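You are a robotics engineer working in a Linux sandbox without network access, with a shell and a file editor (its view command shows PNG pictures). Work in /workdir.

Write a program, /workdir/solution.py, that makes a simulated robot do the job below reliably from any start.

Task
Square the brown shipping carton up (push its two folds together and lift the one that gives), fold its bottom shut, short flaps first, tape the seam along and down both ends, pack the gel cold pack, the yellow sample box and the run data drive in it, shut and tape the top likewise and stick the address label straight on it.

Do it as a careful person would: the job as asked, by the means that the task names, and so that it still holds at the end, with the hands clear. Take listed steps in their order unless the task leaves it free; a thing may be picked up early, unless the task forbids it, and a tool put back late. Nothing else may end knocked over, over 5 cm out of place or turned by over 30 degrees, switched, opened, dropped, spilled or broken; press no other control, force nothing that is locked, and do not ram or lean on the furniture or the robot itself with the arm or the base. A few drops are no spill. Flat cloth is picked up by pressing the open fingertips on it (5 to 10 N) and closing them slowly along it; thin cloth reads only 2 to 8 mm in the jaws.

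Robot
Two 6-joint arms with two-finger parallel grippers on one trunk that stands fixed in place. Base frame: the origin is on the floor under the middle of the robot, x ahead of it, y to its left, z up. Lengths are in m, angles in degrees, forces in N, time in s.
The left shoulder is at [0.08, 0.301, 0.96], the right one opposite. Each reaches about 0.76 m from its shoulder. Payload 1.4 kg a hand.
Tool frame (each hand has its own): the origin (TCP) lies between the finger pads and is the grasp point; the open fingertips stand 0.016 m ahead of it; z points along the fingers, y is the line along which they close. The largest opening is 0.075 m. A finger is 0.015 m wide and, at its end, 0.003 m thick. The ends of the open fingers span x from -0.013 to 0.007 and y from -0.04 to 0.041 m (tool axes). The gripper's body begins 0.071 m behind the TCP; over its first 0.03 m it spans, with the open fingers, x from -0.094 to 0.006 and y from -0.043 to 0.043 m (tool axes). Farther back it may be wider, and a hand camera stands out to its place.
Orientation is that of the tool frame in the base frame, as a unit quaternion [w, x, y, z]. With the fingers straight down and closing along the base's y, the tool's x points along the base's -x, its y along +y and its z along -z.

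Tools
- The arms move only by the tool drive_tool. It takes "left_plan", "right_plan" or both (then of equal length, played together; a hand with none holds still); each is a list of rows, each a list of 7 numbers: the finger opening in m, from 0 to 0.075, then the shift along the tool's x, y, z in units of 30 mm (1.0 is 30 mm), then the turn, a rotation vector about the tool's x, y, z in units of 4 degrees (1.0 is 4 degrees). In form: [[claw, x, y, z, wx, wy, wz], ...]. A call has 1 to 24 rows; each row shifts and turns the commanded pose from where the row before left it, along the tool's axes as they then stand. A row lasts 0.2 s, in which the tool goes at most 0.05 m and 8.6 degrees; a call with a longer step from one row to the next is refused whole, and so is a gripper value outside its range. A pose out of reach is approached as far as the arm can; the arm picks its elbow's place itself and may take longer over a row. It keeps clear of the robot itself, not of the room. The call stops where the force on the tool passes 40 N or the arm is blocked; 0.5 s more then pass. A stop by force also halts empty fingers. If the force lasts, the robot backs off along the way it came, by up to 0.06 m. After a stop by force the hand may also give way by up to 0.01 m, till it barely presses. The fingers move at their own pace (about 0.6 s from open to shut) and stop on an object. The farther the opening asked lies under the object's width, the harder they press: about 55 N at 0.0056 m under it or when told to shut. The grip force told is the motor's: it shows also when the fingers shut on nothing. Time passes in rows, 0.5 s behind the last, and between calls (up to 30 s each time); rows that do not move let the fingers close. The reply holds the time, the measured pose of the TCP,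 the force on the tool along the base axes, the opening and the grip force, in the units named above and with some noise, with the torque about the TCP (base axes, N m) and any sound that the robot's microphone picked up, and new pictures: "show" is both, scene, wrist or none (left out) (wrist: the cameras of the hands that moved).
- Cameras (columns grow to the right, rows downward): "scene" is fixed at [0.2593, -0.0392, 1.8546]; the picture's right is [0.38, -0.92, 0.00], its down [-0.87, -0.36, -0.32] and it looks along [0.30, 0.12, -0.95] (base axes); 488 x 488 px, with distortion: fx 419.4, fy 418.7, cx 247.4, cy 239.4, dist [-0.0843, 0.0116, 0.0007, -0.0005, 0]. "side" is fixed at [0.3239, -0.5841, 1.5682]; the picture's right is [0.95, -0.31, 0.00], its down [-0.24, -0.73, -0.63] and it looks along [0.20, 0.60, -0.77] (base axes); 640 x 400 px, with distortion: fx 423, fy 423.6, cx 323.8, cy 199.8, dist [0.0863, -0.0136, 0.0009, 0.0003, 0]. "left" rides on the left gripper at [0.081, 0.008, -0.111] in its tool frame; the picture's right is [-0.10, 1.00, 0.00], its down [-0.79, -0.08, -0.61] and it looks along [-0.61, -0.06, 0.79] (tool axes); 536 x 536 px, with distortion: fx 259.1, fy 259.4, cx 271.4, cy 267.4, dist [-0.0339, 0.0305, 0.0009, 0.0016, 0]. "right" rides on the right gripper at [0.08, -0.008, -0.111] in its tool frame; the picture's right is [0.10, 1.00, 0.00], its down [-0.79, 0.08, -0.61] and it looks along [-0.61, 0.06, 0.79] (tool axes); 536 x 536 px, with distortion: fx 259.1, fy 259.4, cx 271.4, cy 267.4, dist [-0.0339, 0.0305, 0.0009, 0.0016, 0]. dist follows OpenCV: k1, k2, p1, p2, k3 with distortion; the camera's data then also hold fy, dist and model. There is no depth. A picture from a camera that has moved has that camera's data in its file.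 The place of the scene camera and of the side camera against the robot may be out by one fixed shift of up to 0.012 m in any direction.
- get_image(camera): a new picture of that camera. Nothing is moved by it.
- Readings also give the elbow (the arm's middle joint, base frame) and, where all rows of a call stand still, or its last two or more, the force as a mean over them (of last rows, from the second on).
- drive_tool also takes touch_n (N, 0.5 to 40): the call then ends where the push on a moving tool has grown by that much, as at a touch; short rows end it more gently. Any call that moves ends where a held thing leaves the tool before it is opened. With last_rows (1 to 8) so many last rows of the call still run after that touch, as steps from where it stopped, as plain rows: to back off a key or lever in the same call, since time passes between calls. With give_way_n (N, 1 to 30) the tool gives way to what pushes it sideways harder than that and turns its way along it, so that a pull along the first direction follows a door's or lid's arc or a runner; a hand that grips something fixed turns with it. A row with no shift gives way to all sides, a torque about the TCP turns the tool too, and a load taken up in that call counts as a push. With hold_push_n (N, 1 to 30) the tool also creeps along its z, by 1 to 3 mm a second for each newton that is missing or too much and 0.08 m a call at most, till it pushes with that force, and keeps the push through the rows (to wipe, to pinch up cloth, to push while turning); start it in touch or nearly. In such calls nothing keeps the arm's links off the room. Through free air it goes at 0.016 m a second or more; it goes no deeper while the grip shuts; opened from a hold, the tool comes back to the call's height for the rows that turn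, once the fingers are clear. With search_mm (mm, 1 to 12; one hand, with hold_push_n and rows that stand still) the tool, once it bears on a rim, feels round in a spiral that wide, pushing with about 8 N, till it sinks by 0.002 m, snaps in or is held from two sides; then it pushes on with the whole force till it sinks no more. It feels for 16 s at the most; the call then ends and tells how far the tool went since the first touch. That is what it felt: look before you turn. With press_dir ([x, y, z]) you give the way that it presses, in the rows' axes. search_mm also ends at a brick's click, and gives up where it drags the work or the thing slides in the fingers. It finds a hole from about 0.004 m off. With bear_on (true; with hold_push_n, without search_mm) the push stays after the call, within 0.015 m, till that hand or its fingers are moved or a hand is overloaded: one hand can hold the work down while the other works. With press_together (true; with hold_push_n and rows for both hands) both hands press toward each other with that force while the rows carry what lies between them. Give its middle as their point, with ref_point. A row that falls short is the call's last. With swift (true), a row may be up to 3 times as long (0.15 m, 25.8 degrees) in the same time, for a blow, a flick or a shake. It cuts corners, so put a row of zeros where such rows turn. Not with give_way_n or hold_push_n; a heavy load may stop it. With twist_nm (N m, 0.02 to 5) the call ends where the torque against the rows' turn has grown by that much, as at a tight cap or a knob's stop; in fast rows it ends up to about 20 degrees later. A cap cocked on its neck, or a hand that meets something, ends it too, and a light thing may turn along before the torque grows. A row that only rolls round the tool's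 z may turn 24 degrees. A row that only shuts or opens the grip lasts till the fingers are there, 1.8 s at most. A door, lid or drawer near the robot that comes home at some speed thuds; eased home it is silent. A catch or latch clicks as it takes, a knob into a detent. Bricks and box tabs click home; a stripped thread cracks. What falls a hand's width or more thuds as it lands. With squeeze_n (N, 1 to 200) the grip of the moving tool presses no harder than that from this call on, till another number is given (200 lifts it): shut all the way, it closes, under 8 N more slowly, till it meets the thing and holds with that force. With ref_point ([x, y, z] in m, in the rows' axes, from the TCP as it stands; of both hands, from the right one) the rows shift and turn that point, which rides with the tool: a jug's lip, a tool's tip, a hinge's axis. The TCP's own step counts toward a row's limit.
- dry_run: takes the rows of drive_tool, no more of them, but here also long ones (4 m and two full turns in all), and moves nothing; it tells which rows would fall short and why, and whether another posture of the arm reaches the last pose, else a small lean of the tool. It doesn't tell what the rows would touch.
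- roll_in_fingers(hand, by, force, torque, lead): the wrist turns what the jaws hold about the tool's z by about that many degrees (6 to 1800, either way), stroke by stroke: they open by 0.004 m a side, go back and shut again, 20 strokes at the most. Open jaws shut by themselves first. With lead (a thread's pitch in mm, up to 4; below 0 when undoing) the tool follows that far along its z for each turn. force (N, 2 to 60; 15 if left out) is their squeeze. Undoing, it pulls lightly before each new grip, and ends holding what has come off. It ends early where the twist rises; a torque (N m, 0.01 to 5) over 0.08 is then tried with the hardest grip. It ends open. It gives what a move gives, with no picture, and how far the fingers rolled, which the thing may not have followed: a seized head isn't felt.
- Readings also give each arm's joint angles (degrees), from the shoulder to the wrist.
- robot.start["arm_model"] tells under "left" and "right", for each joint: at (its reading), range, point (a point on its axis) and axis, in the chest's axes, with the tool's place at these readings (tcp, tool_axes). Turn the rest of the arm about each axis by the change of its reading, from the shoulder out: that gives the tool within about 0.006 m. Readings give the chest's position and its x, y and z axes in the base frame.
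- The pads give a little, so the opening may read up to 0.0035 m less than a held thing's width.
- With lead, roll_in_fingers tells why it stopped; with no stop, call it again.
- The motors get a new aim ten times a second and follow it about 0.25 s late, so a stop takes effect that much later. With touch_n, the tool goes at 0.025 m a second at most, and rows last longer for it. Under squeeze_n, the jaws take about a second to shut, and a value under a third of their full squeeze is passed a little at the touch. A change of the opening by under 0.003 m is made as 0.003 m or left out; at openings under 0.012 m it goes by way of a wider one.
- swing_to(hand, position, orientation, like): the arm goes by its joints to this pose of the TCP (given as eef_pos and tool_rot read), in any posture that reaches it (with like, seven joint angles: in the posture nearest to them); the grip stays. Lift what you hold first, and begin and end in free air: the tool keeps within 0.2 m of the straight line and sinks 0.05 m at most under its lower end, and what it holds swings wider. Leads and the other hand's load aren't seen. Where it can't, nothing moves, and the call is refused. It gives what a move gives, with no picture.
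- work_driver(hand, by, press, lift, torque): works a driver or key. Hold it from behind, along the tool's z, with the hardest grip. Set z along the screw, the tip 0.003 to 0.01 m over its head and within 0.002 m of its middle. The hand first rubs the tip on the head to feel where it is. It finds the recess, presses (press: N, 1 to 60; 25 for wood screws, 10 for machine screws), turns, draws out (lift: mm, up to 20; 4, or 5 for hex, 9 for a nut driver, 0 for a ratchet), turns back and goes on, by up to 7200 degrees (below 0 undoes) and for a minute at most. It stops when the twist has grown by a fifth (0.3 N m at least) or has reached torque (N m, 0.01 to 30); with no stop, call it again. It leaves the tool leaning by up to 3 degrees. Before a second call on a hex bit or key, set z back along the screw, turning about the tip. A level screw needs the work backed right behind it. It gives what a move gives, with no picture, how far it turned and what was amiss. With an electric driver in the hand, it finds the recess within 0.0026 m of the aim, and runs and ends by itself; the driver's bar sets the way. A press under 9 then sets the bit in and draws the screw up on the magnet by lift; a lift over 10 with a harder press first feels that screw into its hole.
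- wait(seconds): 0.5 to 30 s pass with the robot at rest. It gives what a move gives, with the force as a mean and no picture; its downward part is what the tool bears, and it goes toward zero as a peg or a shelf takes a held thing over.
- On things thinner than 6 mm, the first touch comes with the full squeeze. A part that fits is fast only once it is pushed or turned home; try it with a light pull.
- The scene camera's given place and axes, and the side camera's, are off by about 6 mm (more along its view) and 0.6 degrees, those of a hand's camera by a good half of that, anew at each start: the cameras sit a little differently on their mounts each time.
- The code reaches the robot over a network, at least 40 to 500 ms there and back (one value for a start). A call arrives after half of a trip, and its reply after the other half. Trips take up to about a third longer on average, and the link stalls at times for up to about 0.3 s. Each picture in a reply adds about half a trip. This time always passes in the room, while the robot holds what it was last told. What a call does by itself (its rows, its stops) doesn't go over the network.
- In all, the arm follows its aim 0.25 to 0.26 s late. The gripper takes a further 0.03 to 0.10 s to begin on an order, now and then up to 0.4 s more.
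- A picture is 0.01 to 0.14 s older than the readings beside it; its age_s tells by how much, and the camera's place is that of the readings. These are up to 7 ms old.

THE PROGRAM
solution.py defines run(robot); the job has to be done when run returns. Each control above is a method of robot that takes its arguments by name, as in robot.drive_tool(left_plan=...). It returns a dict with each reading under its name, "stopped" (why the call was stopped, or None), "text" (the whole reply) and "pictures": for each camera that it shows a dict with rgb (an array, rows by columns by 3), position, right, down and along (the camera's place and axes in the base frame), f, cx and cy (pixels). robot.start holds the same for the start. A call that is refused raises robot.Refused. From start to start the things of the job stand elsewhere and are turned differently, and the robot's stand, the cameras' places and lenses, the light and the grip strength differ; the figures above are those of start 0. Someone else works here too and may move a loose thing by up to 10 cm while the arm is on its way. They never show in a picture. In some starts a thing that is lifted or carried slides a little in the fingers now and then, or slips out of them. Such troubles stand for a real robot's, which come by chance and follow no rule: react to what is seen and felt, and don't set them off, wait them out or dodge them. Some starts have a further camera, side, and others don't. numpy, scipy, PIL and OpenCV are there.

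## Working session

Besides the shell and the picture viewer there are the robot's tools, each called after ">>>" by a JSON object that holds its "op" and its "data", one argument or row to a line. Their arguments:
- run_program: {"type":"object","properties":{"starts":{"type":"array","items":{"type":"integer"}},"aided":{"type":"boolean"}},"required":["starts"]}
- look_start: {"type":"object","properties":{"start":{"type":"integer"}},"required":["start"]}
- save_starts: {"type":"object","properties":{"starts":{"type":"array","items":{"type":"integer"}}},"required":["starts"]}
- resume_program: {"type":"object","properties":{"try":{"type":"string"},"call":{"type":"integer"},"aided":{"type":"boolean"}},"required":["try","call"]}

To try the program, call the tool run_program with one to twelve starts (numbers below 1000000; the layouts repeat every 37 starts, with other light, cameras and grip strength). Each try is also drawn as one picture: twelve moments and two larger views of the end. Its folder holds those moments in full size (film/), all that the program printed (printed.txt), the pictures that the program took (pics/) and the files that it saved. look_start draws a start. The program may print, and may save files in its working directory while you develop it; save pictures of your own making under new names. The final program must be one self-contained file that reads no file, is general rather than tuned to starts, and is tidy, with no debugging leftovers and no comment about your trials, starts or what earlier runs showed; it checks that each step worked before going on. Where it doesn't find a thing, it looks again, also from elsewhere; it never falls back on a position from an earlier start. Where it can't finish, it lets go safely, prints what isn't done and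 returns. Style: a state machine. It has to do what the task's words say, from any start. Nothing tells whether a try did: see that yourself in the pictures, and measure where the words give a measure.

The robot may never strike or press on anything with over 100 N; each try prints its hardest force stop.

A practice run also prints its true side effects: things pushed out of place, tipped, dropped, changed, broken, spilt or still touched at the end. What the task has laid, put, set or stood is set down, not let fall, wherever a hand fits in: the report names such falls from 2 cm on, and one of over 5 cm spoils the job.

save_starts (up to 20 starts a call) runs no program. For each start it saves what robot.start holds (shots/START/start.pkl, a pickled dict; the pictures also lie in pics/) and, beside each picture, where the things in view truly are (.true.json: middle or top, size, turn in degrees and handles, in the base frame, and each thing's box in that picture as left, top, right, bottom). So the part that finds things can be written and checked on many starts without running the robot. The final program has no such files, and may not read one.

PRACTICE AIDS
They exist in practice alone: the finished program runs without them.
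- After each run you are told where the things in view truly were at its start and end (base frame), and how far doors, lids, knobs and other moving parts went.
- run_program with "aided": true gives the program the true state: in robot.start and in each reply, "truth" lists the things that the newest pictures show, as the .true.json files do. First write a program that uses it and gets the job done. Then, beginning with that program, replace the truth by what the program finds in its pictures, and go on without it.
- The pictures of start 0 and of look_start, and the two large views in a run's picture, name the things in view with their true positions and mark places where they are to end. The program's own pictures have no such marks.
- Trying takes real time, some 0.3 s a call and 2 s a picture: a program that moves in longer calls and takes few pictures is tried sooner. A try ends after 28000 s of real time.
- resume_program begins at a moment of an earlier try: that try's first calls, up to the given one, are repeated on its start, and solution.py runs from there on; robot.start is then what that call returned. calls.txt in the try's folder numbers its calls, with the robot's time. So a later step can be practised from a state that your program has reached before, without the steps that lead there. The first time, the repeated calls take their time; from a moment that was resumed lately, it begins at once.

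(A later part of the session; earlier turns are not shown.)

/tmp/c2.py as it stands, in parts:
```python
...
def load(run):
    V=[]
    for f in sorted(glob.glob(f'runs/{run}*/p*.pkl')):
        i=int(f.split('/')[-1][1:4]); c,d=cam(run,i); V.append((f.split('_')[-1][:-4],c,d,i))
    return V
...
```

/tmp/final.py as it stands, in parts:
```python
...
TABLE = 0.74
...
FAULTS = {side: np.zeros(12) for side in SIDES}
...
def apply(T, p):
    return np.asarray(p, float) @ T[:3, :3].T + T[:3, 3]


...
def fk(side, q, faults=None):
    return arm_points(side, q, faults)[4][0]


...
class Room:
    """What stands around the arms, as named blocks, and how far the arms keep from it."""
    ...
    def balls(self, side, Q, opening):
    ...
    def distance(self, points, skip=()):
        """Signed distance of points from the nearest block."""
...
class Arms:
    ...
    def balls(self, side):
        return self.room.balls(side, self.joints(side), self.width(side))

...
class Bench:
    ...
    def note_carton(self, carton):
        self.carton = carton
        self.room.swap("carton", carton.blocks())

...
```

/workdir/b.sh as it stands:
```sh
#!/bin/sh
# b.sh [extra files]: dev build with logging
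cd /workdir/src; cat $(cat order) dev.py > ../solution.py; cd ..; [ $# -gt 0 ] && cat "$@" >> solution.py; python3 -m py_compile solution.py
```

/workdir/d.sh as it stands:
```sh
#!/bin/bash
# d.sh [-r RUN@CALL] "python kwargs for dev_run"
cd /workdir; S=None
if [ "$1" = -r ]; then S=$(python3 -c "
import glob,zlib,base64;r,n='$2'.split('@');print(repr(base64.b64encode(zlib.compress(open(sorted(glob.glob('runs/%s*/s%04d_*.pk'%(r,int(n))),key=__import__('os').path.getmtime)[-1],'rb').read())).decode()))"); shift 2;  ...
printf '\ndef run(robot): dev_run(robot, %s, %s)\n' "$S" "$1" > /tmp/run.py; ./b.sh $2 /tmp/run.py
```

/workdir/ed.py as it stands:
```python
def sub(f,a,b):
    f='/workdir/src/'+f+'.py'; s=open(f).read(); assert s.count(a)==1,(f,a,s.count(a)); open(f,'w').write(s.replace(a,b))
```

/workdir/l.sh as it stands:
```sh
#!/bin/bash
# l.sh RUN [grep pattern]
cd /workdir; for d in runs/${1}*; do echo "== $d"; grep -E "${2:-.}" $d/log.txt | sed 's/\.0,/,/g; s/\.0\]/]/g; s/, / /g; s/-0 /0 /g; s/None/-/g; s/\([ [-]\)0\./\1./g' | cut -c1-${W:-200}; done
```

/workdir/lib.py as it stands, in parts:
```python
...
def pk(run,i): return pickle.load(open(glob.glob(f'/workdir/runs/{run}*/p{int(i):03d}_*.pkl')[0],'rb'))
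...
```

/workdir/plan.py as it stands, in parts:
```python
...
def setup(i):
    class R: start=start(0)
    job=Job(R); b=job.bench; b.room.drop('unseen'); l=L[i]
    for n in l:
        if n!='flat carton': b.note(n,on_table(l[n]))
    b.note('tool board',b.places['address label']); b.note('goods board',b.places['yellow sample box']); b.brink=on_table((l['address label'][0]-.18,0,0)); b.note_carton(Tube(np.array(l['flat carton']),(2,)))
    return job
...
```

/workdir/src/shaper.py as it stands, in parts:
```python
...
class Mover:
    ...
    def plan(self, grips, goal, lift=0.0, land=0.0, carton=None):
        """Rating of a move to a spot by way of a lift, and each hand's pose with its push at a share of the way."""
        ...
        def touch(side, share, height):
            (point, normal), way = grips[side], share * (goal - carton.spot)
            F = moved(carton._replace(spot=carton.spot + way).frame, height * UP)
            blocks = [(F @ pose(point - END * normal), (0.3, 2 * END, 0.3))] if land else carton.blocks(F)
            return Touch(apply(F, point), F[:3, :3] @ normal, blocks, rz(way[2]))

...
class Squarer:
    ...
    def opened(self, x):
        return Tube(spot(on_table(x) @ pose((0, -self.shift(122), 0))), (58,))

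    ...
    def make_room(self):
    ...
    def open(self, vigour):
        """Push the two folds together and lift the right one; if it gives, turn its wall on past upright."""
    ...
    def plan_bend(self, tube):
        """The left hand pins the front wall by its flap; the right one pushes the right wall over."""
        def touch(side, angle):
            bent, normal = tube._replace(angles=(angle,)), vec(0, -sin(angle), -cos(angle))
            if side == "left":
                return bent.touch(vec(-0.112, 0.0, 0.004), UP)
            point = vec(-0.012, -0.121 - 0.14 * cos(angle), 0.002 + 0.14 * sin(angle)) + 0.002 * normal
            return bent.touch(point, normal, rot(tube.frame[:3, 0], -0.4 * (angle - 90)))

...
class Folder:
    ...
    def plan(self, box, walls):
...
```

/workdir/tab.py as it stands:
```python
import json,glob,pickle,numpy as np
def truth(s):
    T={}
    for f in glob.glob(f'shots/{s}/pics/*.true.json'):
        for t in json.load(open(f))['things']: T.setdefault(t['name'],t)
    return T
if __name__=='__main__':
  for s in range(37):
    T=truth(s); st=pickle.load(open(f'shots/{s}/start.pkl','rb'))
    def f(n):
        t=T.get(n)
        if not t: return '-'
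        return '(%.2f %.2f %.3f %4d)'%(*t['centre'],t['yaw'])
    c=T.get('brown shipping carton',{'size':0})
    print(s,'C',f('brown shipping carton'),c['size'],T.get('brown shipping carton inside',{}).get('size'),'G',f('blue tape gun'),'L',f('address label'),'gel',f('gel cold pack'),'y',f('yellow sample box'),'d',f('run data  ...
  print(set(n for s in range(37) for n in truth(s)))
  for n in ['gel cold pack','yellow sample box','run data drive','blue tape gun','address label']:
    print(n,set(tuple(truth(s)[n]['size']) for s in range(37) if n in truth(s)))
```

```bash
cd /workdir && cat src/room.py && sed -n 1,191p src/kin.py | grep -n "def \|Q_LOW\|Q_HIGH" | head -50; cat > /tmp/a.py <<'EOF'
from lib import *
d=pickle.load(open('runs/083_start96/p043_side.pkl','rb')) if os.path.exists('runs/083_start96/p043_side.pkl') else pickle.load(open('runs/083_start96/p043_scene.pkl','rb'))
print({k:v for k,v in d['r'].items() if k.startswith('left')})
EOF
sed -i '1a import os,pickle' /tmp/a.py; ./p /tmp/a.py; ls runs/083_start96 runs/083_start96/film
```

```text
def hand_balls(opening):
    """Balls (x, y, z, radius in the tool frame) that fill the gripper; the first four are the fingers' ends."""
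    y = opening / 2
    pairs = [(-0.003, y + 0.002, 0.008, 0.008), (-0.010, y + 0.002, -0.015, 0.014), (-0.008, y, -0.048, 0.016),
             (-0.05, y, -0.054, 0.021), (-0.018, 0.019, -0.090, 0.027), (-0.070, 0.019, -0.090, 0.027)]
    balls = [(x, s * side, z, r) for x, side, z, r in pairs for s in (1, -1)]
    return np.array(balls + [(-0.044, 0, -0.125, 0.036), (0.081, 0, -0.111, 0.021), (0.03, 0, -0.122, 0.014)])


def apart(some, others):
    """Least gap between two sets of balls, for each row of their centres."""
    a, a_radii, b, b_radii = map(np.float32, (*some, *others))
    squares = (a * a).sum(2)[:, :, None] + (b * b).sum(2)[:, None] - 2 * a @ b.transpose(0, 2, 1)
    return (np.sqrt(np.abs(squares)) - (a_radii[:, None] + b_radii)).min((1, 2))


def shy(balls):
    """The robot keeps its arms some way from each other, but for the fingers' ends."""
    centres, radii = balls
    return centres, radii + np.r_[[0] * 4, [0.009] * 11, [0] * (len(radii) - 26), [0.015] * 11]


class Room:
    """What stands around the arms, as named blocks, and how far the arms keep from it."""

    def __init__(self):
        self.blocks = {}
        self.put("stand", pose((0.03, 0, 0.82)), (0.28, 0.88, 0.085))
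        self.put("pole", pose((-0.07, 0, 1.4)), (0.07, 0.07, 1.0))
        self.load = {side: np.zeros((0, 4)) for side in SIDES}

    def put(self, name, T, size):
        self.blocks[name] = (np.float32(inv(T)[:3]), np.float32(size)[:, None] / 2)

    def drop(self, *prefixes):
        self.blocks = {name: b for name, b in self.blocks.items() if not name.startswith(prefixes)}

    def swap(self, prefix, blocks):
        self.drop(prefix)
        for i, (T, size) in enumerate(blocks):
            self.put("%s %d" % (prefix, i), T, size)

    def empty_handed(self):
        """A copy to plan in, with nothing held."""
        room = Room()
        room.blocks = dict(self.blocks)
        return room

    def balls(self, side, Q, opening):
        shoulder, elbow, pitch, wrist, T, motor = arm_points(side, Q)
        hand = np.vstack([hand_balls(opening), self.load[side]])
        links = [motor, wrist, pitch] + [elbow + (pitch - elbow) * t for t in (0, 0.25, 0.5, 0.75)]
        links += [shoulder + (elbow - shoulder) * t for t in (0.72, 0.48, 0.24, 0)]
        centres = hand[:, :3] @ T[:, :3, :3].transpose(0, 2, 1) + T[:, None, :3, 3]
        radii = np.r_[hand[:, 3], 0.034, 0.043, 0.043, 0.05, 0.042, 0.036, 0.036, 0.04, 0.04, 0.04, 0.052]
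        return np.concatenate([centres, np.stack(links, 1)], 1), radii

    def posed(self, side, T, opening=0.0):
        return self.balls(side, ik(side, T)[0], opening)

    def distance(self, points, skip=()):
        """Signed distance of points from the nearest block."""
        columns = np.ascontiguousarray(points.reshape(-1, 3).T, np.float32)
        least = np.ones(columns.shape[1], np.float32)
        for name, (back, half) in self.blocks.items():
            if not name.startswith(skip):
                d = np.abs(back[:, :3] @ columns + back[:, 3:]) - half
                least = np.minimum(least, np.sqrt((np.maximum(d, 0) ** 2).sum(0)) + np.minimum(d.max(0), 0))
        return least.reshape(points.shape[:-1])

    def clearance(self, side, Q, opening, other=None, skip=(), touch=()):
        """Least gap for each row of joint angles; only the fingers' ends may meet the blocks in touch."""
        centres, radii = self.balls(side, Q, opening)
        gap = self.distance(centres, skip) - radii
        if touch:
            gap[:, :4] = self.distance(centres[:, :4], skip + touch) - radii[:4]
        gap = np.minimum(gap[:, :-1].min(1), apart((centres[:, :-11], radii[:-11]), (centres[:, -3:], radii[-3:] + 0.02)))
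        return gap if other is None else np.minimum(gap, apart(shy((centres, radii)), shy(other)))

    def route(self, side, start, goal, opening, other):
        """Joint angles to pass through from start to goal, clear of the room and of the other arm."""
        ends = np.maximum(self.clearance(side, np.array([start, goal]), opening, other), -0.02) - 0.004

        def cost(nodes):
            Q = np.vstack([np.linspace(a, b, int(np.abs(b - a).max() / 2.5) + 2) for a, b in zip(nodes, nodes[1:])])
            gone = np.r_[0, np.cumsum(np.linalg.norm(np.diff(arm_points(side, Q)[4][:, :3, 3], axis=0), axis=1))]
            outreach = arm_points(side, Q * vec(0, 1, 1, 1, 1, 1), AS_READ)[3][:, 0] - 0.06
            wanted = np.minimum(0.035, np.minimum(ends[0] + 0.2 * gone, ends[1] + 0.2 * (gone[-1] - gone)))
            short = max(0.0, (wanted - self.clearance(side, Q, opening, other)).max(),
                        min(0.06, outreach[0]) - outreach.min() - 0.005)
            turn = sum(np.abs(b - a).max() for a, b in zip(nodes, nodes[1:]))
            return gone[-1] + turn / 300 + (1 + 100 * short if short else 0), short

        def raised(q, by):
            return np.clip(q - by * vec(0, 1, 0.35, -0.6, 0, 0), Q_LOW + 3, Q_HIGH - 3)

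        best = [start, goal]
        least, short = cost(best)
        if not short:
            return best
        random = np.random.default_rng(0)
        for n in range(260):
            if n < 16:
                middle = [raised(start, (0, 12, 25, 45)[n % 4]), raised(goal, (0, 12, 25, 45)[n // 4])]
            else:
                around = best[1:-1] if n % 2 and len(best) > 2 else [raised(start, 25), raised(goal, 25)]
                spread = random.choice([6, 15, 30])
                middle = [np.clip(q + random.normal(0, spread, 6), Q_LOW + 3, Q_HIGH - 3) for q in around]
            value, lack = cost([start, *middle, goal])
            if value < least:
                best, least, short = [start, *middle, goal], value, lack
            if not short and n >= 15:
                break
        return best if short < 0.015 else None
11:Q_LOW = np.array([-148.0, -88.0, 2.0, -88.0, 2.0, -118.0])
12:Q_HIGH = np.array([173.0, 118.0, 175.0, 88.0, 178.0, 118.0])
24:def vec(*a):
28:def unit(v):
33:def rot(axis, deg):
37:def rx(deg):
42:def ry(deg):
47:def rz(deg):
52:def rotvec(R):
56:def from_rotvec(v):
60:def angle_of(R):
64:def wrap(deg, period=360.0):
68:def pose(p, R=None):
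76:def inv(T):
80:def apply(T, p):
84:def axes(z, x):
91:def moved(T, shift):
95:def nudge(x):
99:def tip_at(p, R):
104:def aim(yaw, pitch, roll=0.0):
109:def heading(v):
113:def sin(deg):
117:def cos(deg):
121:def blend(A, B, t):
126:def spins(axis, deg):
135:def footing(side, faults):
140:def arm_points(side, Q, faults=None):
156:def fk(side, q, faults=None):
160:def ik_rows(side, T, faults=None):
179:    return Q, np.minimum(np.minimum(Q - Q_LOW, Q_HIGH - Q).min(1), reach)
182:def ik(side, T, faults=None):
187:def jacobian(side, q):
{'left_eef_pos': [0.2664, 0.0357, 0.7623], 'left_tool_rot': [-0.045, 0.614, 0.691, 0.378], 'left_wrist_force': [-1.7, 7.6, 21.6], 'left_moment': [-1.98, 0.35, -0.35], 'left_grip_width': 0.0, 'left_finger_force': 39.7, 'left_joint angles': [69.2, 64.6, 0.0, 76.1, 68.6, 125.5, -4.3], 'left_elbow': [0.152, 0.0581, 1.0731], "left joints allow a turn about the tool's z of": [0.0, -10.0]}
runs/083_start96:
calls.txt
film
film.png
log.txt
p039_scene.pkl
p039_scene.png
p040_side.pkl
p040_side.png
p041_left.pkl
p041_left.png
p042_right.pkl
p042_right.png
p043_side.pkl
p043_side.png
p044_side.pkl
p044_side.png
p045_left.pkl
p045_left.png
p046_right.pkl
p046_right.png
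p047_scene.pkl
p047_scene.png
p048_side.pkl
p048_side.png
pics
printed.txt
s0092_square.pk
s0114_square.pk
solution.py

runs/083_start96/film:
00_180s.png
01_190s.png
02_190s.png
03_191s.png
04_202s.png
05_202s.png
06_213s.png
07_213s.png
08_227s.png
09_228s.png
10_228s.png
11_228s.png
```

```bash
cd /workdir && cat > /tmp/a.py <<'EOF'
from lib import *
from PIL import Image
a=Image.open('runs/083_start96/p043_side.png'); b=Image.open('runs/083_start96/film/05_202s.png'); print(a.size,b.size)
a=a.crop((160,100,400,340)).resize((720,720),Image.LANCZOS)
o=Image.new('RGB',(720+b.size[0],max(720,b.size[1]))); o.paste(a,(0,0)); o.paste(b,(720,0)); o.save('v/a.png')
EOF
./p /tmp/a.py; cat lib.py | head -60
```

```text
(640, 400) (640, 400)
import os
def log(*a): pass
for f in open('/workdir/src/order').read().split(): exec(compile(open('/workdir/src/'+f).read(),f,'exec'))
import pickle,glob,json
np.set_printoptions(precision=3,suppress=True,linewidth=200)
def pk(run,i): return pickle.load(open(glob.glob(f'/workdir/runs/{run}*/p{int(i):03d}_*.pkl')[0],'rb'))
from tab import truth
def start(s): return pickle.load(open(f'/workdir/shots/{s}/start.pkl','rb'))
def grid_img(ims,cols,name='a'):
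    h=max(i.shape[0] for i in ims); w=max(i.shape[1] for i in ims)
    ims=[cv2.copyMakeBorder(np.ascontiguousarray(i),0,h-i.shape[0]+1,0,w-i.shape[1]+1,0) for i in ims]
    while len(ims)%cols: ims.append(ims[0]*0)
    cv2.imwrite(f'/workdir/v/{name}.png',np.vstack([np.hstack(ims[i:i+cols]) for i in range(0,len(ims),cols)])[...,::-1])
def tag(im,t): im=np.ascontiguousarray(im); cv2.putText(im,str(t),(3,14),0,.5,(255,255,0),1); return im
def cam(run,i):
    d=pk(run,i); f=glob.glob(f'/workdir/runs/{run}*/p{int(i):03d}_*.png')[0]; d['rgb']=cv2.imread(f)[...,::-1].copy(); return Camera(d),d
def cuboid(T,size):
    P=apply(T,np.array([(x,y,z) for x in(-.5,.5) for y in(-.5,.5) for z in(-.5,.5)])*size)
    return [(P[i],P[j]) for i in range(8) for j in range(i) if bin(i^j).count('1')==1]
def draw(im,c,segs,col=(255,0,0),k=1,T=None):
    for a,b in segs:
        uv,ok=c.project(np.linspace(a,b,8),T)
        for i in range(7):
            if ok[i] and ok[i+1]: cv2.line(im,tuple((((uv[i]+.5)*k-.5)*16).astype(int)),tuple((((uv[i+1]+.5)*k-.5)*16).astype(int)),col,1,cv2.LINE_AA,4)
    return im
def flat_frame(T):
    g=lambda n:T.get('brown shipping carton '+n,T.get(n))
    c=np.array(T['brown shipping carton']['centre']); w=g('back wall')
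    yaw=heading(c-w['pivot'])-90 if w else T['brown shipping carton']['yaw']+90
    return pose(vec(*c[:2],0.74),rz(yaw))
def gun_frame(T):
    t=T['blue tape gun']; return pose(t['handles'][0], rz(heading(np.array(t['centre']) - t['handles'][0]) - 10.5))
def sample(c,P,image=None):
    uv,seen=c.project(P); uv=uv.astype(np.float32); return cv2.remap(c.rgb if image is None else image,uv[...,0],uv[...,1],cv2.INTER_LINEAR),seen
def start_views(s,names=('scene','side'),room=Room()):
    st=start(s); V=[]
    for n in names:
        c=Camera(st['pictures'][n],n)
        for k in SIDES:
            b=room.balls(k,ik(k,read_pose(st,k),AS_READ)[0],.075); c.hide(b[0][0],b[1]+.004)
        V.append(c)
    return V
def polys(im,c,P,col=(255,0,0),k=1,T=None): return draw(im,c,[(p[i-1],p[i]) for p in P for i in range(len(p))],col,k,T)
def true_spot(T,n):
    if n=='flat carton': return spot(flat_frame(T)) if 'brown shipping carton' in T else None
    if n=='tape gun': return spot(gun_frame(T)) if 'blue tape gun' in T else None
    if n in T: return vec(*T[n]['centre'][:2],T[n]['yaw']+90*(n=='address label'))
def run_views(run,ids=None,room=Room()):
    V=[]
    for f in sorted(glob.glob(f'/workdir/runs/{run}/p[0-9]*.pkl') or glob.glob(f'/workdir/runs/{run}_*/p[0-9]*.pkl')):
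        i=int(f.split('/')[-1][1:4]); n=f.split('_')[-1][:-4]
        if ids is not None and i not in ids: continue
        d=pickle.load(open(f,'rb')); d['rgb']=cv2.imread(f[:-3]+'png')[...,::-1].copy(); q=both(lambda k:ik(k,read_pose(d['r'],k),AS_READ)[0])
        c=Camera(d,n,q.get(n)); c.i=i; c.d=d
        if 'faults' in d: FAULTS.update(d['faults']); c.T=c.place(d['mount'][n]); room.load=d['load']
        for k in SIDES: b=room.balls(k,q[k],d['r'][k+'_grip_width']); c.hide(b[0][0],b[1]+(.001 if k==n else .006))
        V.append(c)
    return V
def bare_eyes(names=('scene','side')):
    e=Eyes.__new__(Eyes); e.fixed=list(names); e.mount={n:np.zeros(6) for n in (*names,*SIDES)}; FAULTS.update(both(lambda k:np.zeros(12))); return e
```

View /workdir/v/a.png

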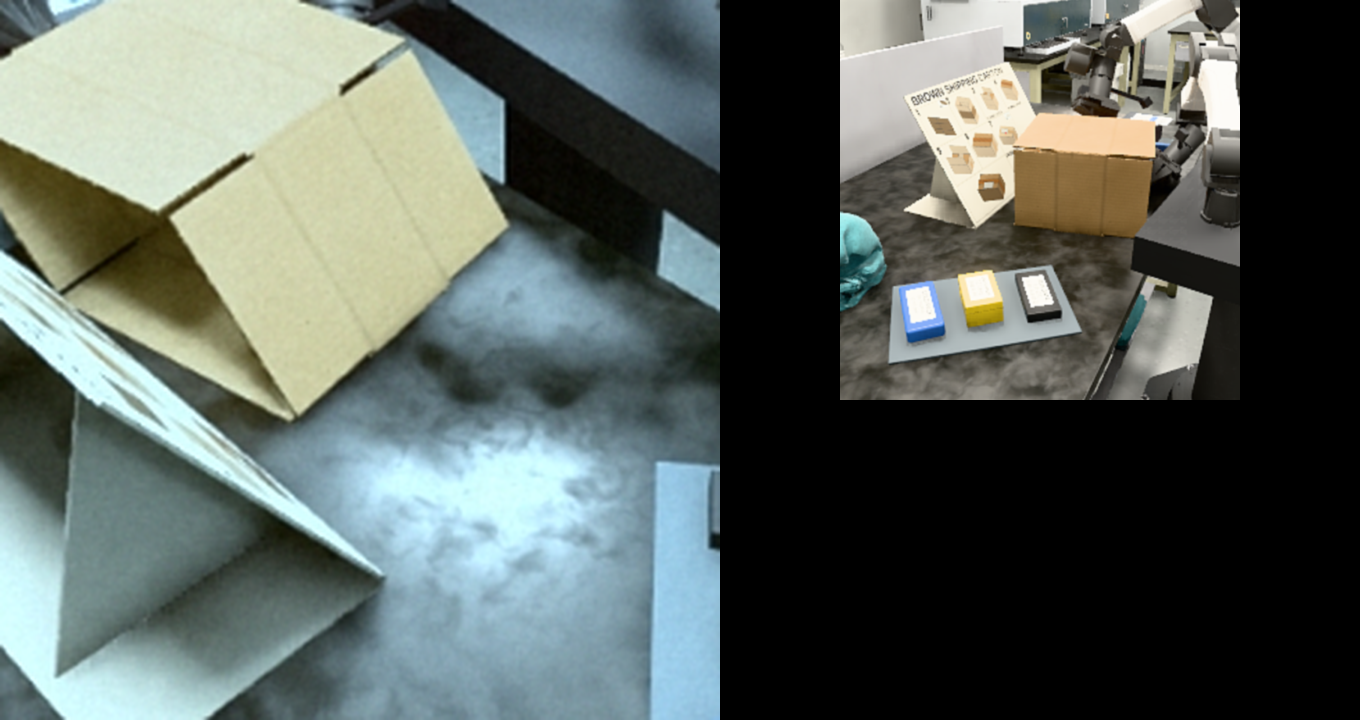

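```bash
cd /workdir && cat > /tmp/a.py <<'EOF'
from lib import *
d=pk('083_start96',43); FAULTS.update(d['faults'])
q=np.delete(d['r']['left_joint angles'],2); room=Room(); c,r=room.balls('left',q,0.0)
print(np.c_[c[0],r,c[0][:,2]-r-.74, room.distance(c)[0]-r])
T=fk('left',q); print(T)
for p in [(-.094,.043,-.071),(-.094,-.043,-.071),(-.094,.043,-.101),(-.094,-.043,-.101),(0,0,.016)]: print(p,apply(T,p))
print(FAULTS['left'])
EOF
./p /tmp/a.py
```

```text
[[ 0.281  0.048  0.757  0.008  0.009  0.105]
 [ 0.278  0.048  0.755  0.008  0.007  0.102]
 [ 0.274  0.028  0.769  0.014  0.015  0.09 ]
 [ 0.27   0.029  0.767  0.014  0.013  0.087]
 [ 0.258  0.01   0.791  0.016  0.035  0.072]
 [ 0.258  0.01   0.791  0.016  0.035  0.072]
 [ 0.268 -0.027  0.772  0.021  0.011  0.077]
 [ 0.268 -0.027  0.772  0.021  0.011  0.077]
 [ 0.261 -0.025  0.823  0.027  0.056  0.064]
 [ 0.228 -0.024  0.805  0.027  0.038  0.031]
 [ 0.275 -0.066  0.794  0.027  0.027  0.078]
 [ 0.242 -0.064  0.776  0.027  0.009  0.045]
 [ 0.238 -0.066  0.823  0.036  0.047  0.032]
 [ 0.209  0.04   0.883  0.021  0.122  0.023]
 [ 0.219 -0.006  0.862  0.014  0.108  0.035]
 [ 0.241 -0.141  0.817  0.034  0.043  0.037]
 [ 0.221 -0.092  0.851  0.043  0.068  0.008]
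 [ 0.235 -0.129  0.914  0.043  0.131  0.039]
 [ 0.162  0.057  1.067  0.05   0.277  0.148]
 [ 0.18   0.011  1.028  0.042  0.246  0.124]
 [ 0.198 -0.036  0.99   0.036  0.214  0.095]
 [ 0.216 -0.083  0.952  0.036  0.176  0.065]
 [ 0.138  0.12   1.036  0.04   0.256  0.133]
 [ 0.118  0.174  1.009  0.04   0.229  0.107]
 [ 0.098  0.228  0.983  0.04   0.203  0.08 ]
 [ 0.077  0.282  0.956  0.052  0.164  0.042]]
[[-0.273  0.876  0.398  0.275]
 [ 0.785 -0.036  0.619  0.046]
 [ 0.557  0.481 -0.677  0.763]
 [ 0.     0.     0.     1.   ]]
(-0.094, 0.043, -0.071) [ 0.31  -0.074  0.78 ]
(-0.094, -0.043, -0.071) [ 0.235 -0.071  0.738]
(-0.094, 0.043, -0.101) [ 0.299 -0.092  0.8  ]
(-0.094, -0.043, -0.101) [ 0.223 -0.089  0.758]
(0, 0, 0.016) [0.282 0.056 0.752]
[ 0.01   0.001 -0.004  0.288 -0.573  0.092  0.003  0.641 -0.306  2.856  0.293  2.136]
```

```bash
cd /workdir && sed -n 60,200p lib.py; cat plan.py; PYTHONPATH=. python3 - <<'EOF'
from ed import sub
sub('room', '''        """Least gap for each row of joint angles; only the fingers' ends may meet the blocks in touch."""
        centres, radii = self.balls(side, Q, opening)
        gap = self.distance(centres, skip) - radii
''', '''        """Least gap for each row of joint angles; only the fingers' ends may meet the blocks in touch."""
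        centres, radii = self.balls(side, Q, opening)
        gap = self.distance(centres, skip) - radii
        gap[:, HEEL] = np.minimum(gap[:, HEEL], centres[:, HEEL, 2] - TABLE - 0.047)
''')
sub('room', '''def hand_balls(opening):''', '''# The balls at the square end of the gripper's body, whose corners stand out of them.
HEEL = slice(10, 12)


def hand_balls(opening):''')
EOF
```

```text
    e=Eyes.__new__(Eyes); e.fixed=list(names); e.mount={n:np.zeros(6) for n in (*names,*SIDES)}; FAULTS.update(both(lambda k:np.zeros(12))); return e
def tri(V,px):
    A=np.zeros((3,3)); b=np.zeros(3)
    for v,p in zip(V,px): d=v.rays(vec(*p)); M=np.eye(3)-np.outer(d,d); A+=M; b+=M@v.T[:3,3]
    return np.linalg.solve(A,b)
def why(room,side,T,op=0,other=None,skip=(),touch=('carton','table')):
    q,m=ik(side,T); c,r=room.balls(side,q,op); N=['tip']*2+['fin']*2+['fb']*4+['body']*4+['motor','cam','brk']+['load']*len(room.load[side])+['m5','wrist','pitch','elbow','fore','fore','fore','up','up','up','sh']; o=[]
    for n in room.blocks:
        if n.startswith(skip): continue
        R=Room(); R.blocks={n:room.blocks[n]}; g=(R.distance(c[0])-r)[:-1]
        if n.startswith(touch): g[:4]=1
        o.append((round(float(g.min()),3),n,N[g.argmin()]))
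    o.append((round(float(apart((c[:,:-10],r[:-10]),(c[:,-3:],r[-3:]+.02))[0]),3),'own'))
    if other is not None: o.append((round(float(apart(shy((c,r)),shy(other))[0]),3),'other'))
    return q.round(),round(m),sorted(o)[:2]
def job_at(run,n,pic=None):
    """Job restored from a snapshot, readings of a picture (else the told joints)"""
    class R: start=start(0)
    job=Job(R); d,f,_=pickle.load(open(sorted(glob.glob(f'/workdir/runs/{run}*/s{n:04d}_*.pk'),key=os.path.getmtime)[-1],'rb')); FAULTS.update(f)
    P=dict(job=job,bench=job.bench,arms=job.arms,room=job.bench.room,eyes=job.bench.eyes,**{k:v for k,v in vars(job).items() if k in('gun','packer','labeller','taper')})
    for m,o in P.items():
        for k,v in d.get(m,{}).items(): setattr(o,k,globals()[v[1]](*v[2]) if isinstance(v,tuple) and len(v)==3 and isinstance(v[0],str) else v)
    a=job.arms; a.reply=pk(run,pic)['r'] if pic else {**a.reply,**{k+'_joint angles':np.insert(a.told[k],2,0) for k in SIDES},**{k+'_grip_width':a.claw[k] for k in SIDES}}
    return job
import re
def sees(run):
    """(last picture id, carton, share, truth text) of the last fit for each look"""
    o={}
    for l in open(glob.glob(f'/workdir/runs/{run}*/log.txt')[0]):
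        m=re.match(r'SEE p(\d+) (\w+) (\[.*?\]) (\[.*?\]) ([\d.]+) \|(.*)',l)
        if m: o[int(m[1])]=(int(m[1]),globals()[m[2]](np.array(eval(m[3])),eval(m[4])),float(m[5]),m[6])
    return list(o.values())
def bare_views(run,ids,room=Room()):
    V=run_views(run,ids)
    for v in V:
        v.clear[:]=True; r=v.d['r']
        for k in SIDES: b=room.balls(k,ik(k,read_pose(r,k),AS_READ)[0],r[k+'_grip_width']); v.hide(b[0][0],b[1]+(.001 if k==v.name else .006))
    return V
"""offline: all plans for a layout"""
exec(open('/workdir/lib.py').read())
import sys,time
from multiprocessing import Pool
L=pickle.load(open('/workdir/layouts.pkl','rb')); L[22]['leaflet']=vec(.565,.21,8); L[33]['leaflet']=vec(.625,.13,0); L[34]['leaflet']=vec(.62,.1,4)
def setup(i):
    class R: start=start(0)
    job=Job(R); b=job.bench; b.room.drop('unseen'); l=L[i]
    for n in l:
        if n!='flat carton': b.note(n,on_table(l[n]))
    b.note('tool board',b.places['address label']); b.note('goods board',b.places['yellow sample box']); b.brink=on_table((l['address label'][0]-.18,0,0)); b.note_carton(Tube(np.array(l['flat carton']),(2,)))
    return job
def one(i):
    global log
    o=[]; job=setup(i); b=job.bench; t0=time.time(); f=lambda x:'%.2f %.2f %d'%tuple(x)
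    def log(*a):
        if a[0] in('station','park'): o.append('%s(%s)=%.1f'%(a[0][0],f(a[1]),a[2]))
        if a[0]=='flat to': o.append('F(%s)=%.1f'%(f(a[2]-a[1]),a[3]))
    def convey(grips,goal,push,lift=0,land=0): o.append('%s%.1f'%('S' if abs(grips['left'][1][1])>.5 else 'L' if abs(grips['left'][1][0])>.5 else 'D',job.mover.plan(grips,goal,lift,land)[0]))
    def fold(w,e): b.note_carton(job.folder.folded(b.carton,w,e*.585)); o.append('|'); return e
    job.mover.convey=convey; b.see_carton=lambda *g:b.carton; job.folder.fold=fold
    job.squarer.make_room(); b.note_carton(job.squarer.opened(b.carton.spot)._replace(angles=(90,))); job.stand_up(); job.short_flaps(); job.long_flaps()
    o.append('g%.1f'%job.gun.ratings(b.places['tape gun'][None],NATURAL).max()); job.gun.find_park(); b.note('tape gun',job.gun.park); b.note_carton(b.carton._replace(angles=(90,)*4))
    job.turn_over(); job.short_flaps(); job.long_flaps()
    return '%d '%i+' '.join(o).replace('0.','.').replace('1.0','1')+' %ds'%(time.time()-t0)
if __name__=='__main__':
    with Pool(2) as p:
        for r in p.imap(one,[int(a) for a in sys.argv[1:]] or range(37)): print(r,flush=True)
```

```bash
cd /workdir && sed -i 's/vec(-0.112, 0.0, 0.004)/vec(*PIN, 0.004)/' src/shaper.py && cat > /tmp/a.py <<'EOF'
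exec(open('/workdir/plan.py').read().split('def one')[0])
def one(a):
    global PIN, log
    i=a; o=[]
    for PIN in ((-.117,0),(-.115,.04),(-.12,.04)):
        job=setup(i); s=job.squarer
        def log(*a):
            if a[0]=='flat to': 
                v,hand=s.plan_bend(s.opened(a[2])); o.append('%s %.2f bend %.2f z%s'%(a[2].round(2),a[3],v,hand('left',58)[0][:3,2].round(1)))
        s.drag=lambda g:job.bench.note_carton(g)
        s.make_room()
    return str(i)+' '+' | '.join(o)
with Pool(2) as p:
    for r in p.imap(one,[22,8,14,23,32,33,34,0,1,2,5]): print(r,flush=True)
EOF
./p /tmp/a.py
```

```text
22 [0.42 0.26 8.  ] 0.31 bend 0.32 z[ 0.6 -0.1 -0.8] | [ 0.37  0.24 20.  ] 0.27 bend 0.27 z[ 0.4  0.3 -0.9] | [ 0.35  0.24 24.  ] 0.29 bend 0.35 z[ 0.5  0.4 -0.8]
8 [ 0.38  0.12 24.  ] 0.38 bend 0.44 z[ 0.6  0.1 -0.8] | [ 0.38  0.12 24.  ] 0.38 bend 0.48 z[ 0.6  0.3 -0.8] | [ 0.38  0.12 24.  ] 0.38 bend 0.71 z[ 0.6  0.3 -0.8]
14 [ 0.39  0.22 24.  ] 0.38 bend 0.62 z[ 0.8 -0.1 -0.6] | [ 0.39  0.22 24.  ] 0.38 bend 0.62 z[ 0.7  0.3 -0.6] | [ 0.39  0.22 24.  ] 0.38 bend 0.71 z[ 0.6  0.3 -0.8]
23 [0.42 0.08 0.  ] 0.14 bend 0.14 z[ 0.6 -0.3 -0.8] | [0.43 0.1  0.  ] 0.13 bend 0.13 z[ 0.5  0.1 -0.9] | [0.41 0.1  4.  ] 0.10 bend 0.10 z[ 0.3 -0.  -0.9]
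32 [0.44 0.16 4.  ] 0.38 bend 0.44 z[ 0.6 -0.3 -0.8] | [0.44 0.16 4.  ] 0.38 bend 0.47 z[ 0.6  0.1 -0.8] | [0.44 0.16 4.  ] 0.38 bend 0.41 z[ 0.6 -0.1 -0.8]
33 [ 0.46  0.12 -4.  ] 0.38 bend 0.51 z[ 0.6 -0.3 -0.8] | [ 0.47  0.12 -8.  ] 0.38 bend 0.46 z[ 0.6 -0.5 -0.6] | [ 0.46  0.12 -4.  ] 0.38 bend 0.45 z[ 0.6 -0.1 -0.8]
34 [0.43 0.14 8.  ] 0.38 bend 0.47 z[ 0.6 -0.1 -0.8] | [ 0.41  0.14 12.  ] 0.38 bend 0.40 z[ 0.6  0.3 -0.8] | [0.43 0.14 8.  ] 0.38 bend 0.48 z[ 0.6  0.3 -0.8]
0 [0.51 0.2  4.  ] 0.38 bend 1.00 z[ 0.7 -0.3 -0.6] | [0.51 0.2  4.  ] 0.38 bend 1.00 z[ 0.8 -0.1 -0.6] | [0.51 0.2  4.  ] 0.38 bend 1.00 z[ 0.8 -0.1 -0.6]
1 [0.47 0.15 4.  ] 0.38 bend 0.81 z[ 0.7 -0.3 -0.6] | [0.47 0.15 4.  ] 0.38 bend 0.68 z[ 0.8 -0.1 -0.6] | [0.47 0.15 4.  ] 0.38 bend 0.85 z[ 0.7 -0.3 -0.6]
2 [0.45 0.15 4.  ] 0.38 bend 0.44 z[ 0.6 -0.3 -0.8] | [0.45 0.15 4.  ] 0.38 bend 0.49 z[ 0.6  0.1 -0.8] | [0.45 0.15 4.  ] 0.38 bend 0.70 z[ 0.6  0.1 -0.8]
5 [ 0.52  0.17 -4.  ] 0.38 bend 1.00 z[ 0.7 -0.3 -0.6] | [ 0.52  0.17 -4.  ] 0.38 bend 1.00 z[ 0.7 -0.3 -0.6] | [ 0.52  0.17 -4.  ] 0.38 bend 1.00 z[ 0.8 -0.1 -0.6]
```

```bash
cd /workdir && sed -i 's/vec(\*PIN, 0.004)/vec(-0.117, 0.03, 0.004)/' src/shaper.py && ./d.sh -r 081_start96@92 "stop=('stand_up',), peek=('square',), again=2"
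```

```text
(no output)
```

>>> {"op": "resume_program", "data": {
  "try": "081_start96",
  "call": 92,
  "aided": true
}}

```text
start 96: the program ran to its end; ended at 241 s after 35 calls; force stops 0; side effects: none; picture: runs/084_start96/film.png
truly, at the start (base frame, m): brown shipping carton middle [0.367, 0.218, 0.742], turned -91.0 degrees; gel cold pack middle [0.412, 0.656, 0.757], turned 142.0 degrees; brown shipping carton inside top [0.323, 0.219, 0.828], turned -91.0 degrees; yellow sample box middle [0.348, 0.59, 0.765], turned 139.0 degrees; run data drive middle [0.284, 0.524, 0.754], turned 135.0 degrees; address label middle [0.4, -0.3, 0.821], turned -85.0 degrees; brown shipping carton back bottom flap middle [0.272, 0.049, 0.752], turned to 0.0 degrees (shut 90.0, open 0.0); brown shipping carton left bottom flap middle [0.278, 0.254, 0.749], turned to 0.0 degrees (shut 90.0, open 0.0); brown shipping carton back wall middle [0.366, 0.048, 0.752], turned to 178.0 degrees (shut 90.0, open 0.0); brown shipping carton left wall middle [0.368, 0.253, 0.749], turned to 2.0 degrees (shut 90.0, open 0.0); brown shipping carton front bottom flap middle [0.273, 0.219, 0.742], turned to 0.0 degrees (shut 90.0, open 0.0); brown shipping carton back top flap middle [0.459, 0.047, 0.752], turned to 0.0 degrees (shut 90.0, open 0.0); brown shipping carton left top flap middle [0.458, 0.253, 0.749], turned to 0.0 degrees (shut 90.0, open 0.0); blue tape gun middle [0.43, -0.142, 0.774], turned 15.0 degrees; brown shipping carton front top flap middle [0.461, 0.217, 0.742], turned to 0.0 degrees (shut 90.0, open 0.0); outgoing goods board middle [0.348, 0.59, 0.742], turned 136.0 degrees
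truly, at the end (base frame, m): brown shipping carton middle [0.392, 0.145, 0.742], turned -72.0 degrees; gel cold pack middle [0.412, 0.656, 0.757], turned 142.0 degrees; brown shipping carton inside top [0.35, 0.131, 0.829], turned -72.0 degrees; yellow sample box middle [0.348, 0.59, 0.765], turned 139.0 degrees; run data drive middle [0.284, 0.524, 0.754], turned 135.0 degrees; address label middle [0.4, -0.3, 0.821], turned -85.0 degrees; brown shipping carton back bottom flap middle [0.348, -0.025, 0.829], turned to 1.6 degrees (shut 90.0, open 0.0); brown shipping carton right bottom flap middle [0.367, -0.069, 0.783], turned to -1.0 degrees (shut 90.0, open 0.0); brown shipping carton left bottom flap middle [0.292, 0.162, 0.788], turned to 0.0 degrees (shut 90.0, open 0.0); brown shipping carton back wall middle [0.438, 0.004, 0.83], turned to 150.2 degrees (shut 90.0, open 0.0); brown shipping carton left wall middle [0.377, 0.189, 0.788], turned to 29.8 degrees (shut 90.0, open 0.0); blue tape gun middle [0.43, -0.143, 0.774], turned 15.0 degrees; brown shipping carton front bottom flap middle [0.303, 0.116, 0.742], turned to 0.0 degrees (shut 90.0, open 0.0); brown shipping carton left top flap middle [0.463, 0.217, 0.788], turned to 0.0 degrees (shut 90.0, open 0.0); brown shipping carton back top flap middle [0.527, 0.033, 0.83], turned to -0.2 degrees (shut 90.0, open 0.0); label feeder middle [0.426, -0.297, 0.782], turned -85.0 degrees
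truly, parts that move: brown shipping carton back bottom flap turns from 90 (shut) to 0 (open) degrees: 0 at the start, 0 to 4 on the way, 1.6 at the end; brown shipping carton left bottom flap turns from 90 (shut) to 0 (open) degrees: 0 at the start, 0 to 0 on the way, 0 at the end; brown shipping carton back wall turns from 90 (shut) to 0 (open) degrees: 178 at the start, 125.2 to 178 on the way, 150.2 at the end; brown shipping carton left wall turns from 90 (shut) to 0 (open) degrees: 2 at the start, 2 to 54.8 on the way, 29.8 at the end; brown shipping carton front bottom flap turns from 90 (shut) to 0 (open) degrees: 0 at the start, 0 to 1.2 on the way, 0 at the end; brown shipping carton back top flap turns from 90 (shut) to 0 (open) degrees: 0 at the start, -0.2 to 0 on the way, -0.2 at the end; brown shipping carton left top flap turns from 90 (shut) to 0 (open) degrees: 0 at the start, 0 to 0 on the way, 0 at the end; brown shipping carton front top flap turns from 90 (shut) to 0 (open) degrees: 0 at the start, -1.4 to 0.3 on the way, -0.1 at the end
```

```bash
cd /workdir && W=260 ./l.sh 084 '.' | head -40; cut -c1-200 runs/084_start96/calls.txt | tail -36 | head -20
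```

```text
== runs/084_start96
STATE square #92 sim 180 real 0 cpu 0
rating square the carton -.23
glance carton p42 .568 .584
  >>#101 ["left hand out of reach approached as far as the arm can: row 5 (row 5: the arm would meet the robot's body; short by .006 m and 1.0 degrees)"]
   pinned l [-114 39 4] [-1 -1 1] r [-17 -230 95] [0 1 -0] p43 front [.397 .129 15] wall 32 b [0 -2 1 4]
[-.4 .8 8]
   bent l [-115 46 3] [-1 -2 2] r [-12 -12 94] [1 3 -6] p44 front [.392 .145 18] wall 30 b [0 -1 0 2]
  >>#109 ["left hand out of reach approached as far as the arm can: row 2 (row 2: the arm would meet the robot's body; short by .008 m and 4.0 degrees)"]
  >>#112 ["left hand out of reach approached as far as the arm can: row 1 (row 1: the arm would meet the robot's body; short by .029 m and 5.0 degrees)"]
  >>#113 ["left hand out of reach approached as far as the arm can: row 1 (row 1: the arm would meet the robot's body; short by .02 m and 3.0 degrees)"]
!! again an arm was stopped on its way
STATE recover #113 sim 222 real 84 cpu 3
SEE p48 Tube [.395 .136 17.971] [43] .39 sk 0 | front [.392 .145 18] wall 30 b [0 -1 - 2]
SEE p48 Tube [.396 .132 18.031] [55] .27 sk 0 | front [.392 .145 18] wall 30 b [0 -1 - 2]
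SEE p52 Tube [.392 .145 18.075] [31] .58 sk 0 | front [.392 .145 18] wall 30 b [0 -1 0 2]
SEE p52 Tube [.392 .145 18.188] [31] .55 sk 0 | front [.392 .145 18] wall 30 b [0 -1 0 2]
STATE square #127 sim 240 real 115 cpu 4
rating square the carton -1.006
!! END     state = job.step(state)
  File "solution.py" line 2371 in step
    return getattr(self state)()
           ~~~~~~~~~~~~~~~~~~~~^^
  File "solution.py" line 2225 in square
    self.squarer.bend()
    ~~~~~~~~~~~~~~~~~^^
  File "solution.py" line 1598 in bend
    needs(value "square the carton")
    ~~~~~^^^^^^^^^^^^^^^^^^^^^^^^^^^^
  File "solution.py" line 1360 in needs
    raise GiveUp("the arms can't reach to " + what)
<run_path>.GiveUp: the arms can't reach to square the carton
END square #127 real 115
92 179.9 s get_image
93 186.3 s drive_tool
94 190.6 s drive_tool
95 190.9 s get_image
96 191.2 s get_image
97 191.6 s get_image
98 192.0 s get_image
99 193.1 s drive_tool
100 194.1 s drive_tool
101 195.8 s drive_tool
102 196.0 s get_image
103 201.7 s drive_tool
104 203.2 s drive_tool
105 207.9 s wait
106 208.1 s get_image
107 212.2 s drive_tool
108 213.8 s drive_tool
109 215.3 s drive_tool
110 218.3 s drive_tool
111 219.3 s swing_to
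```

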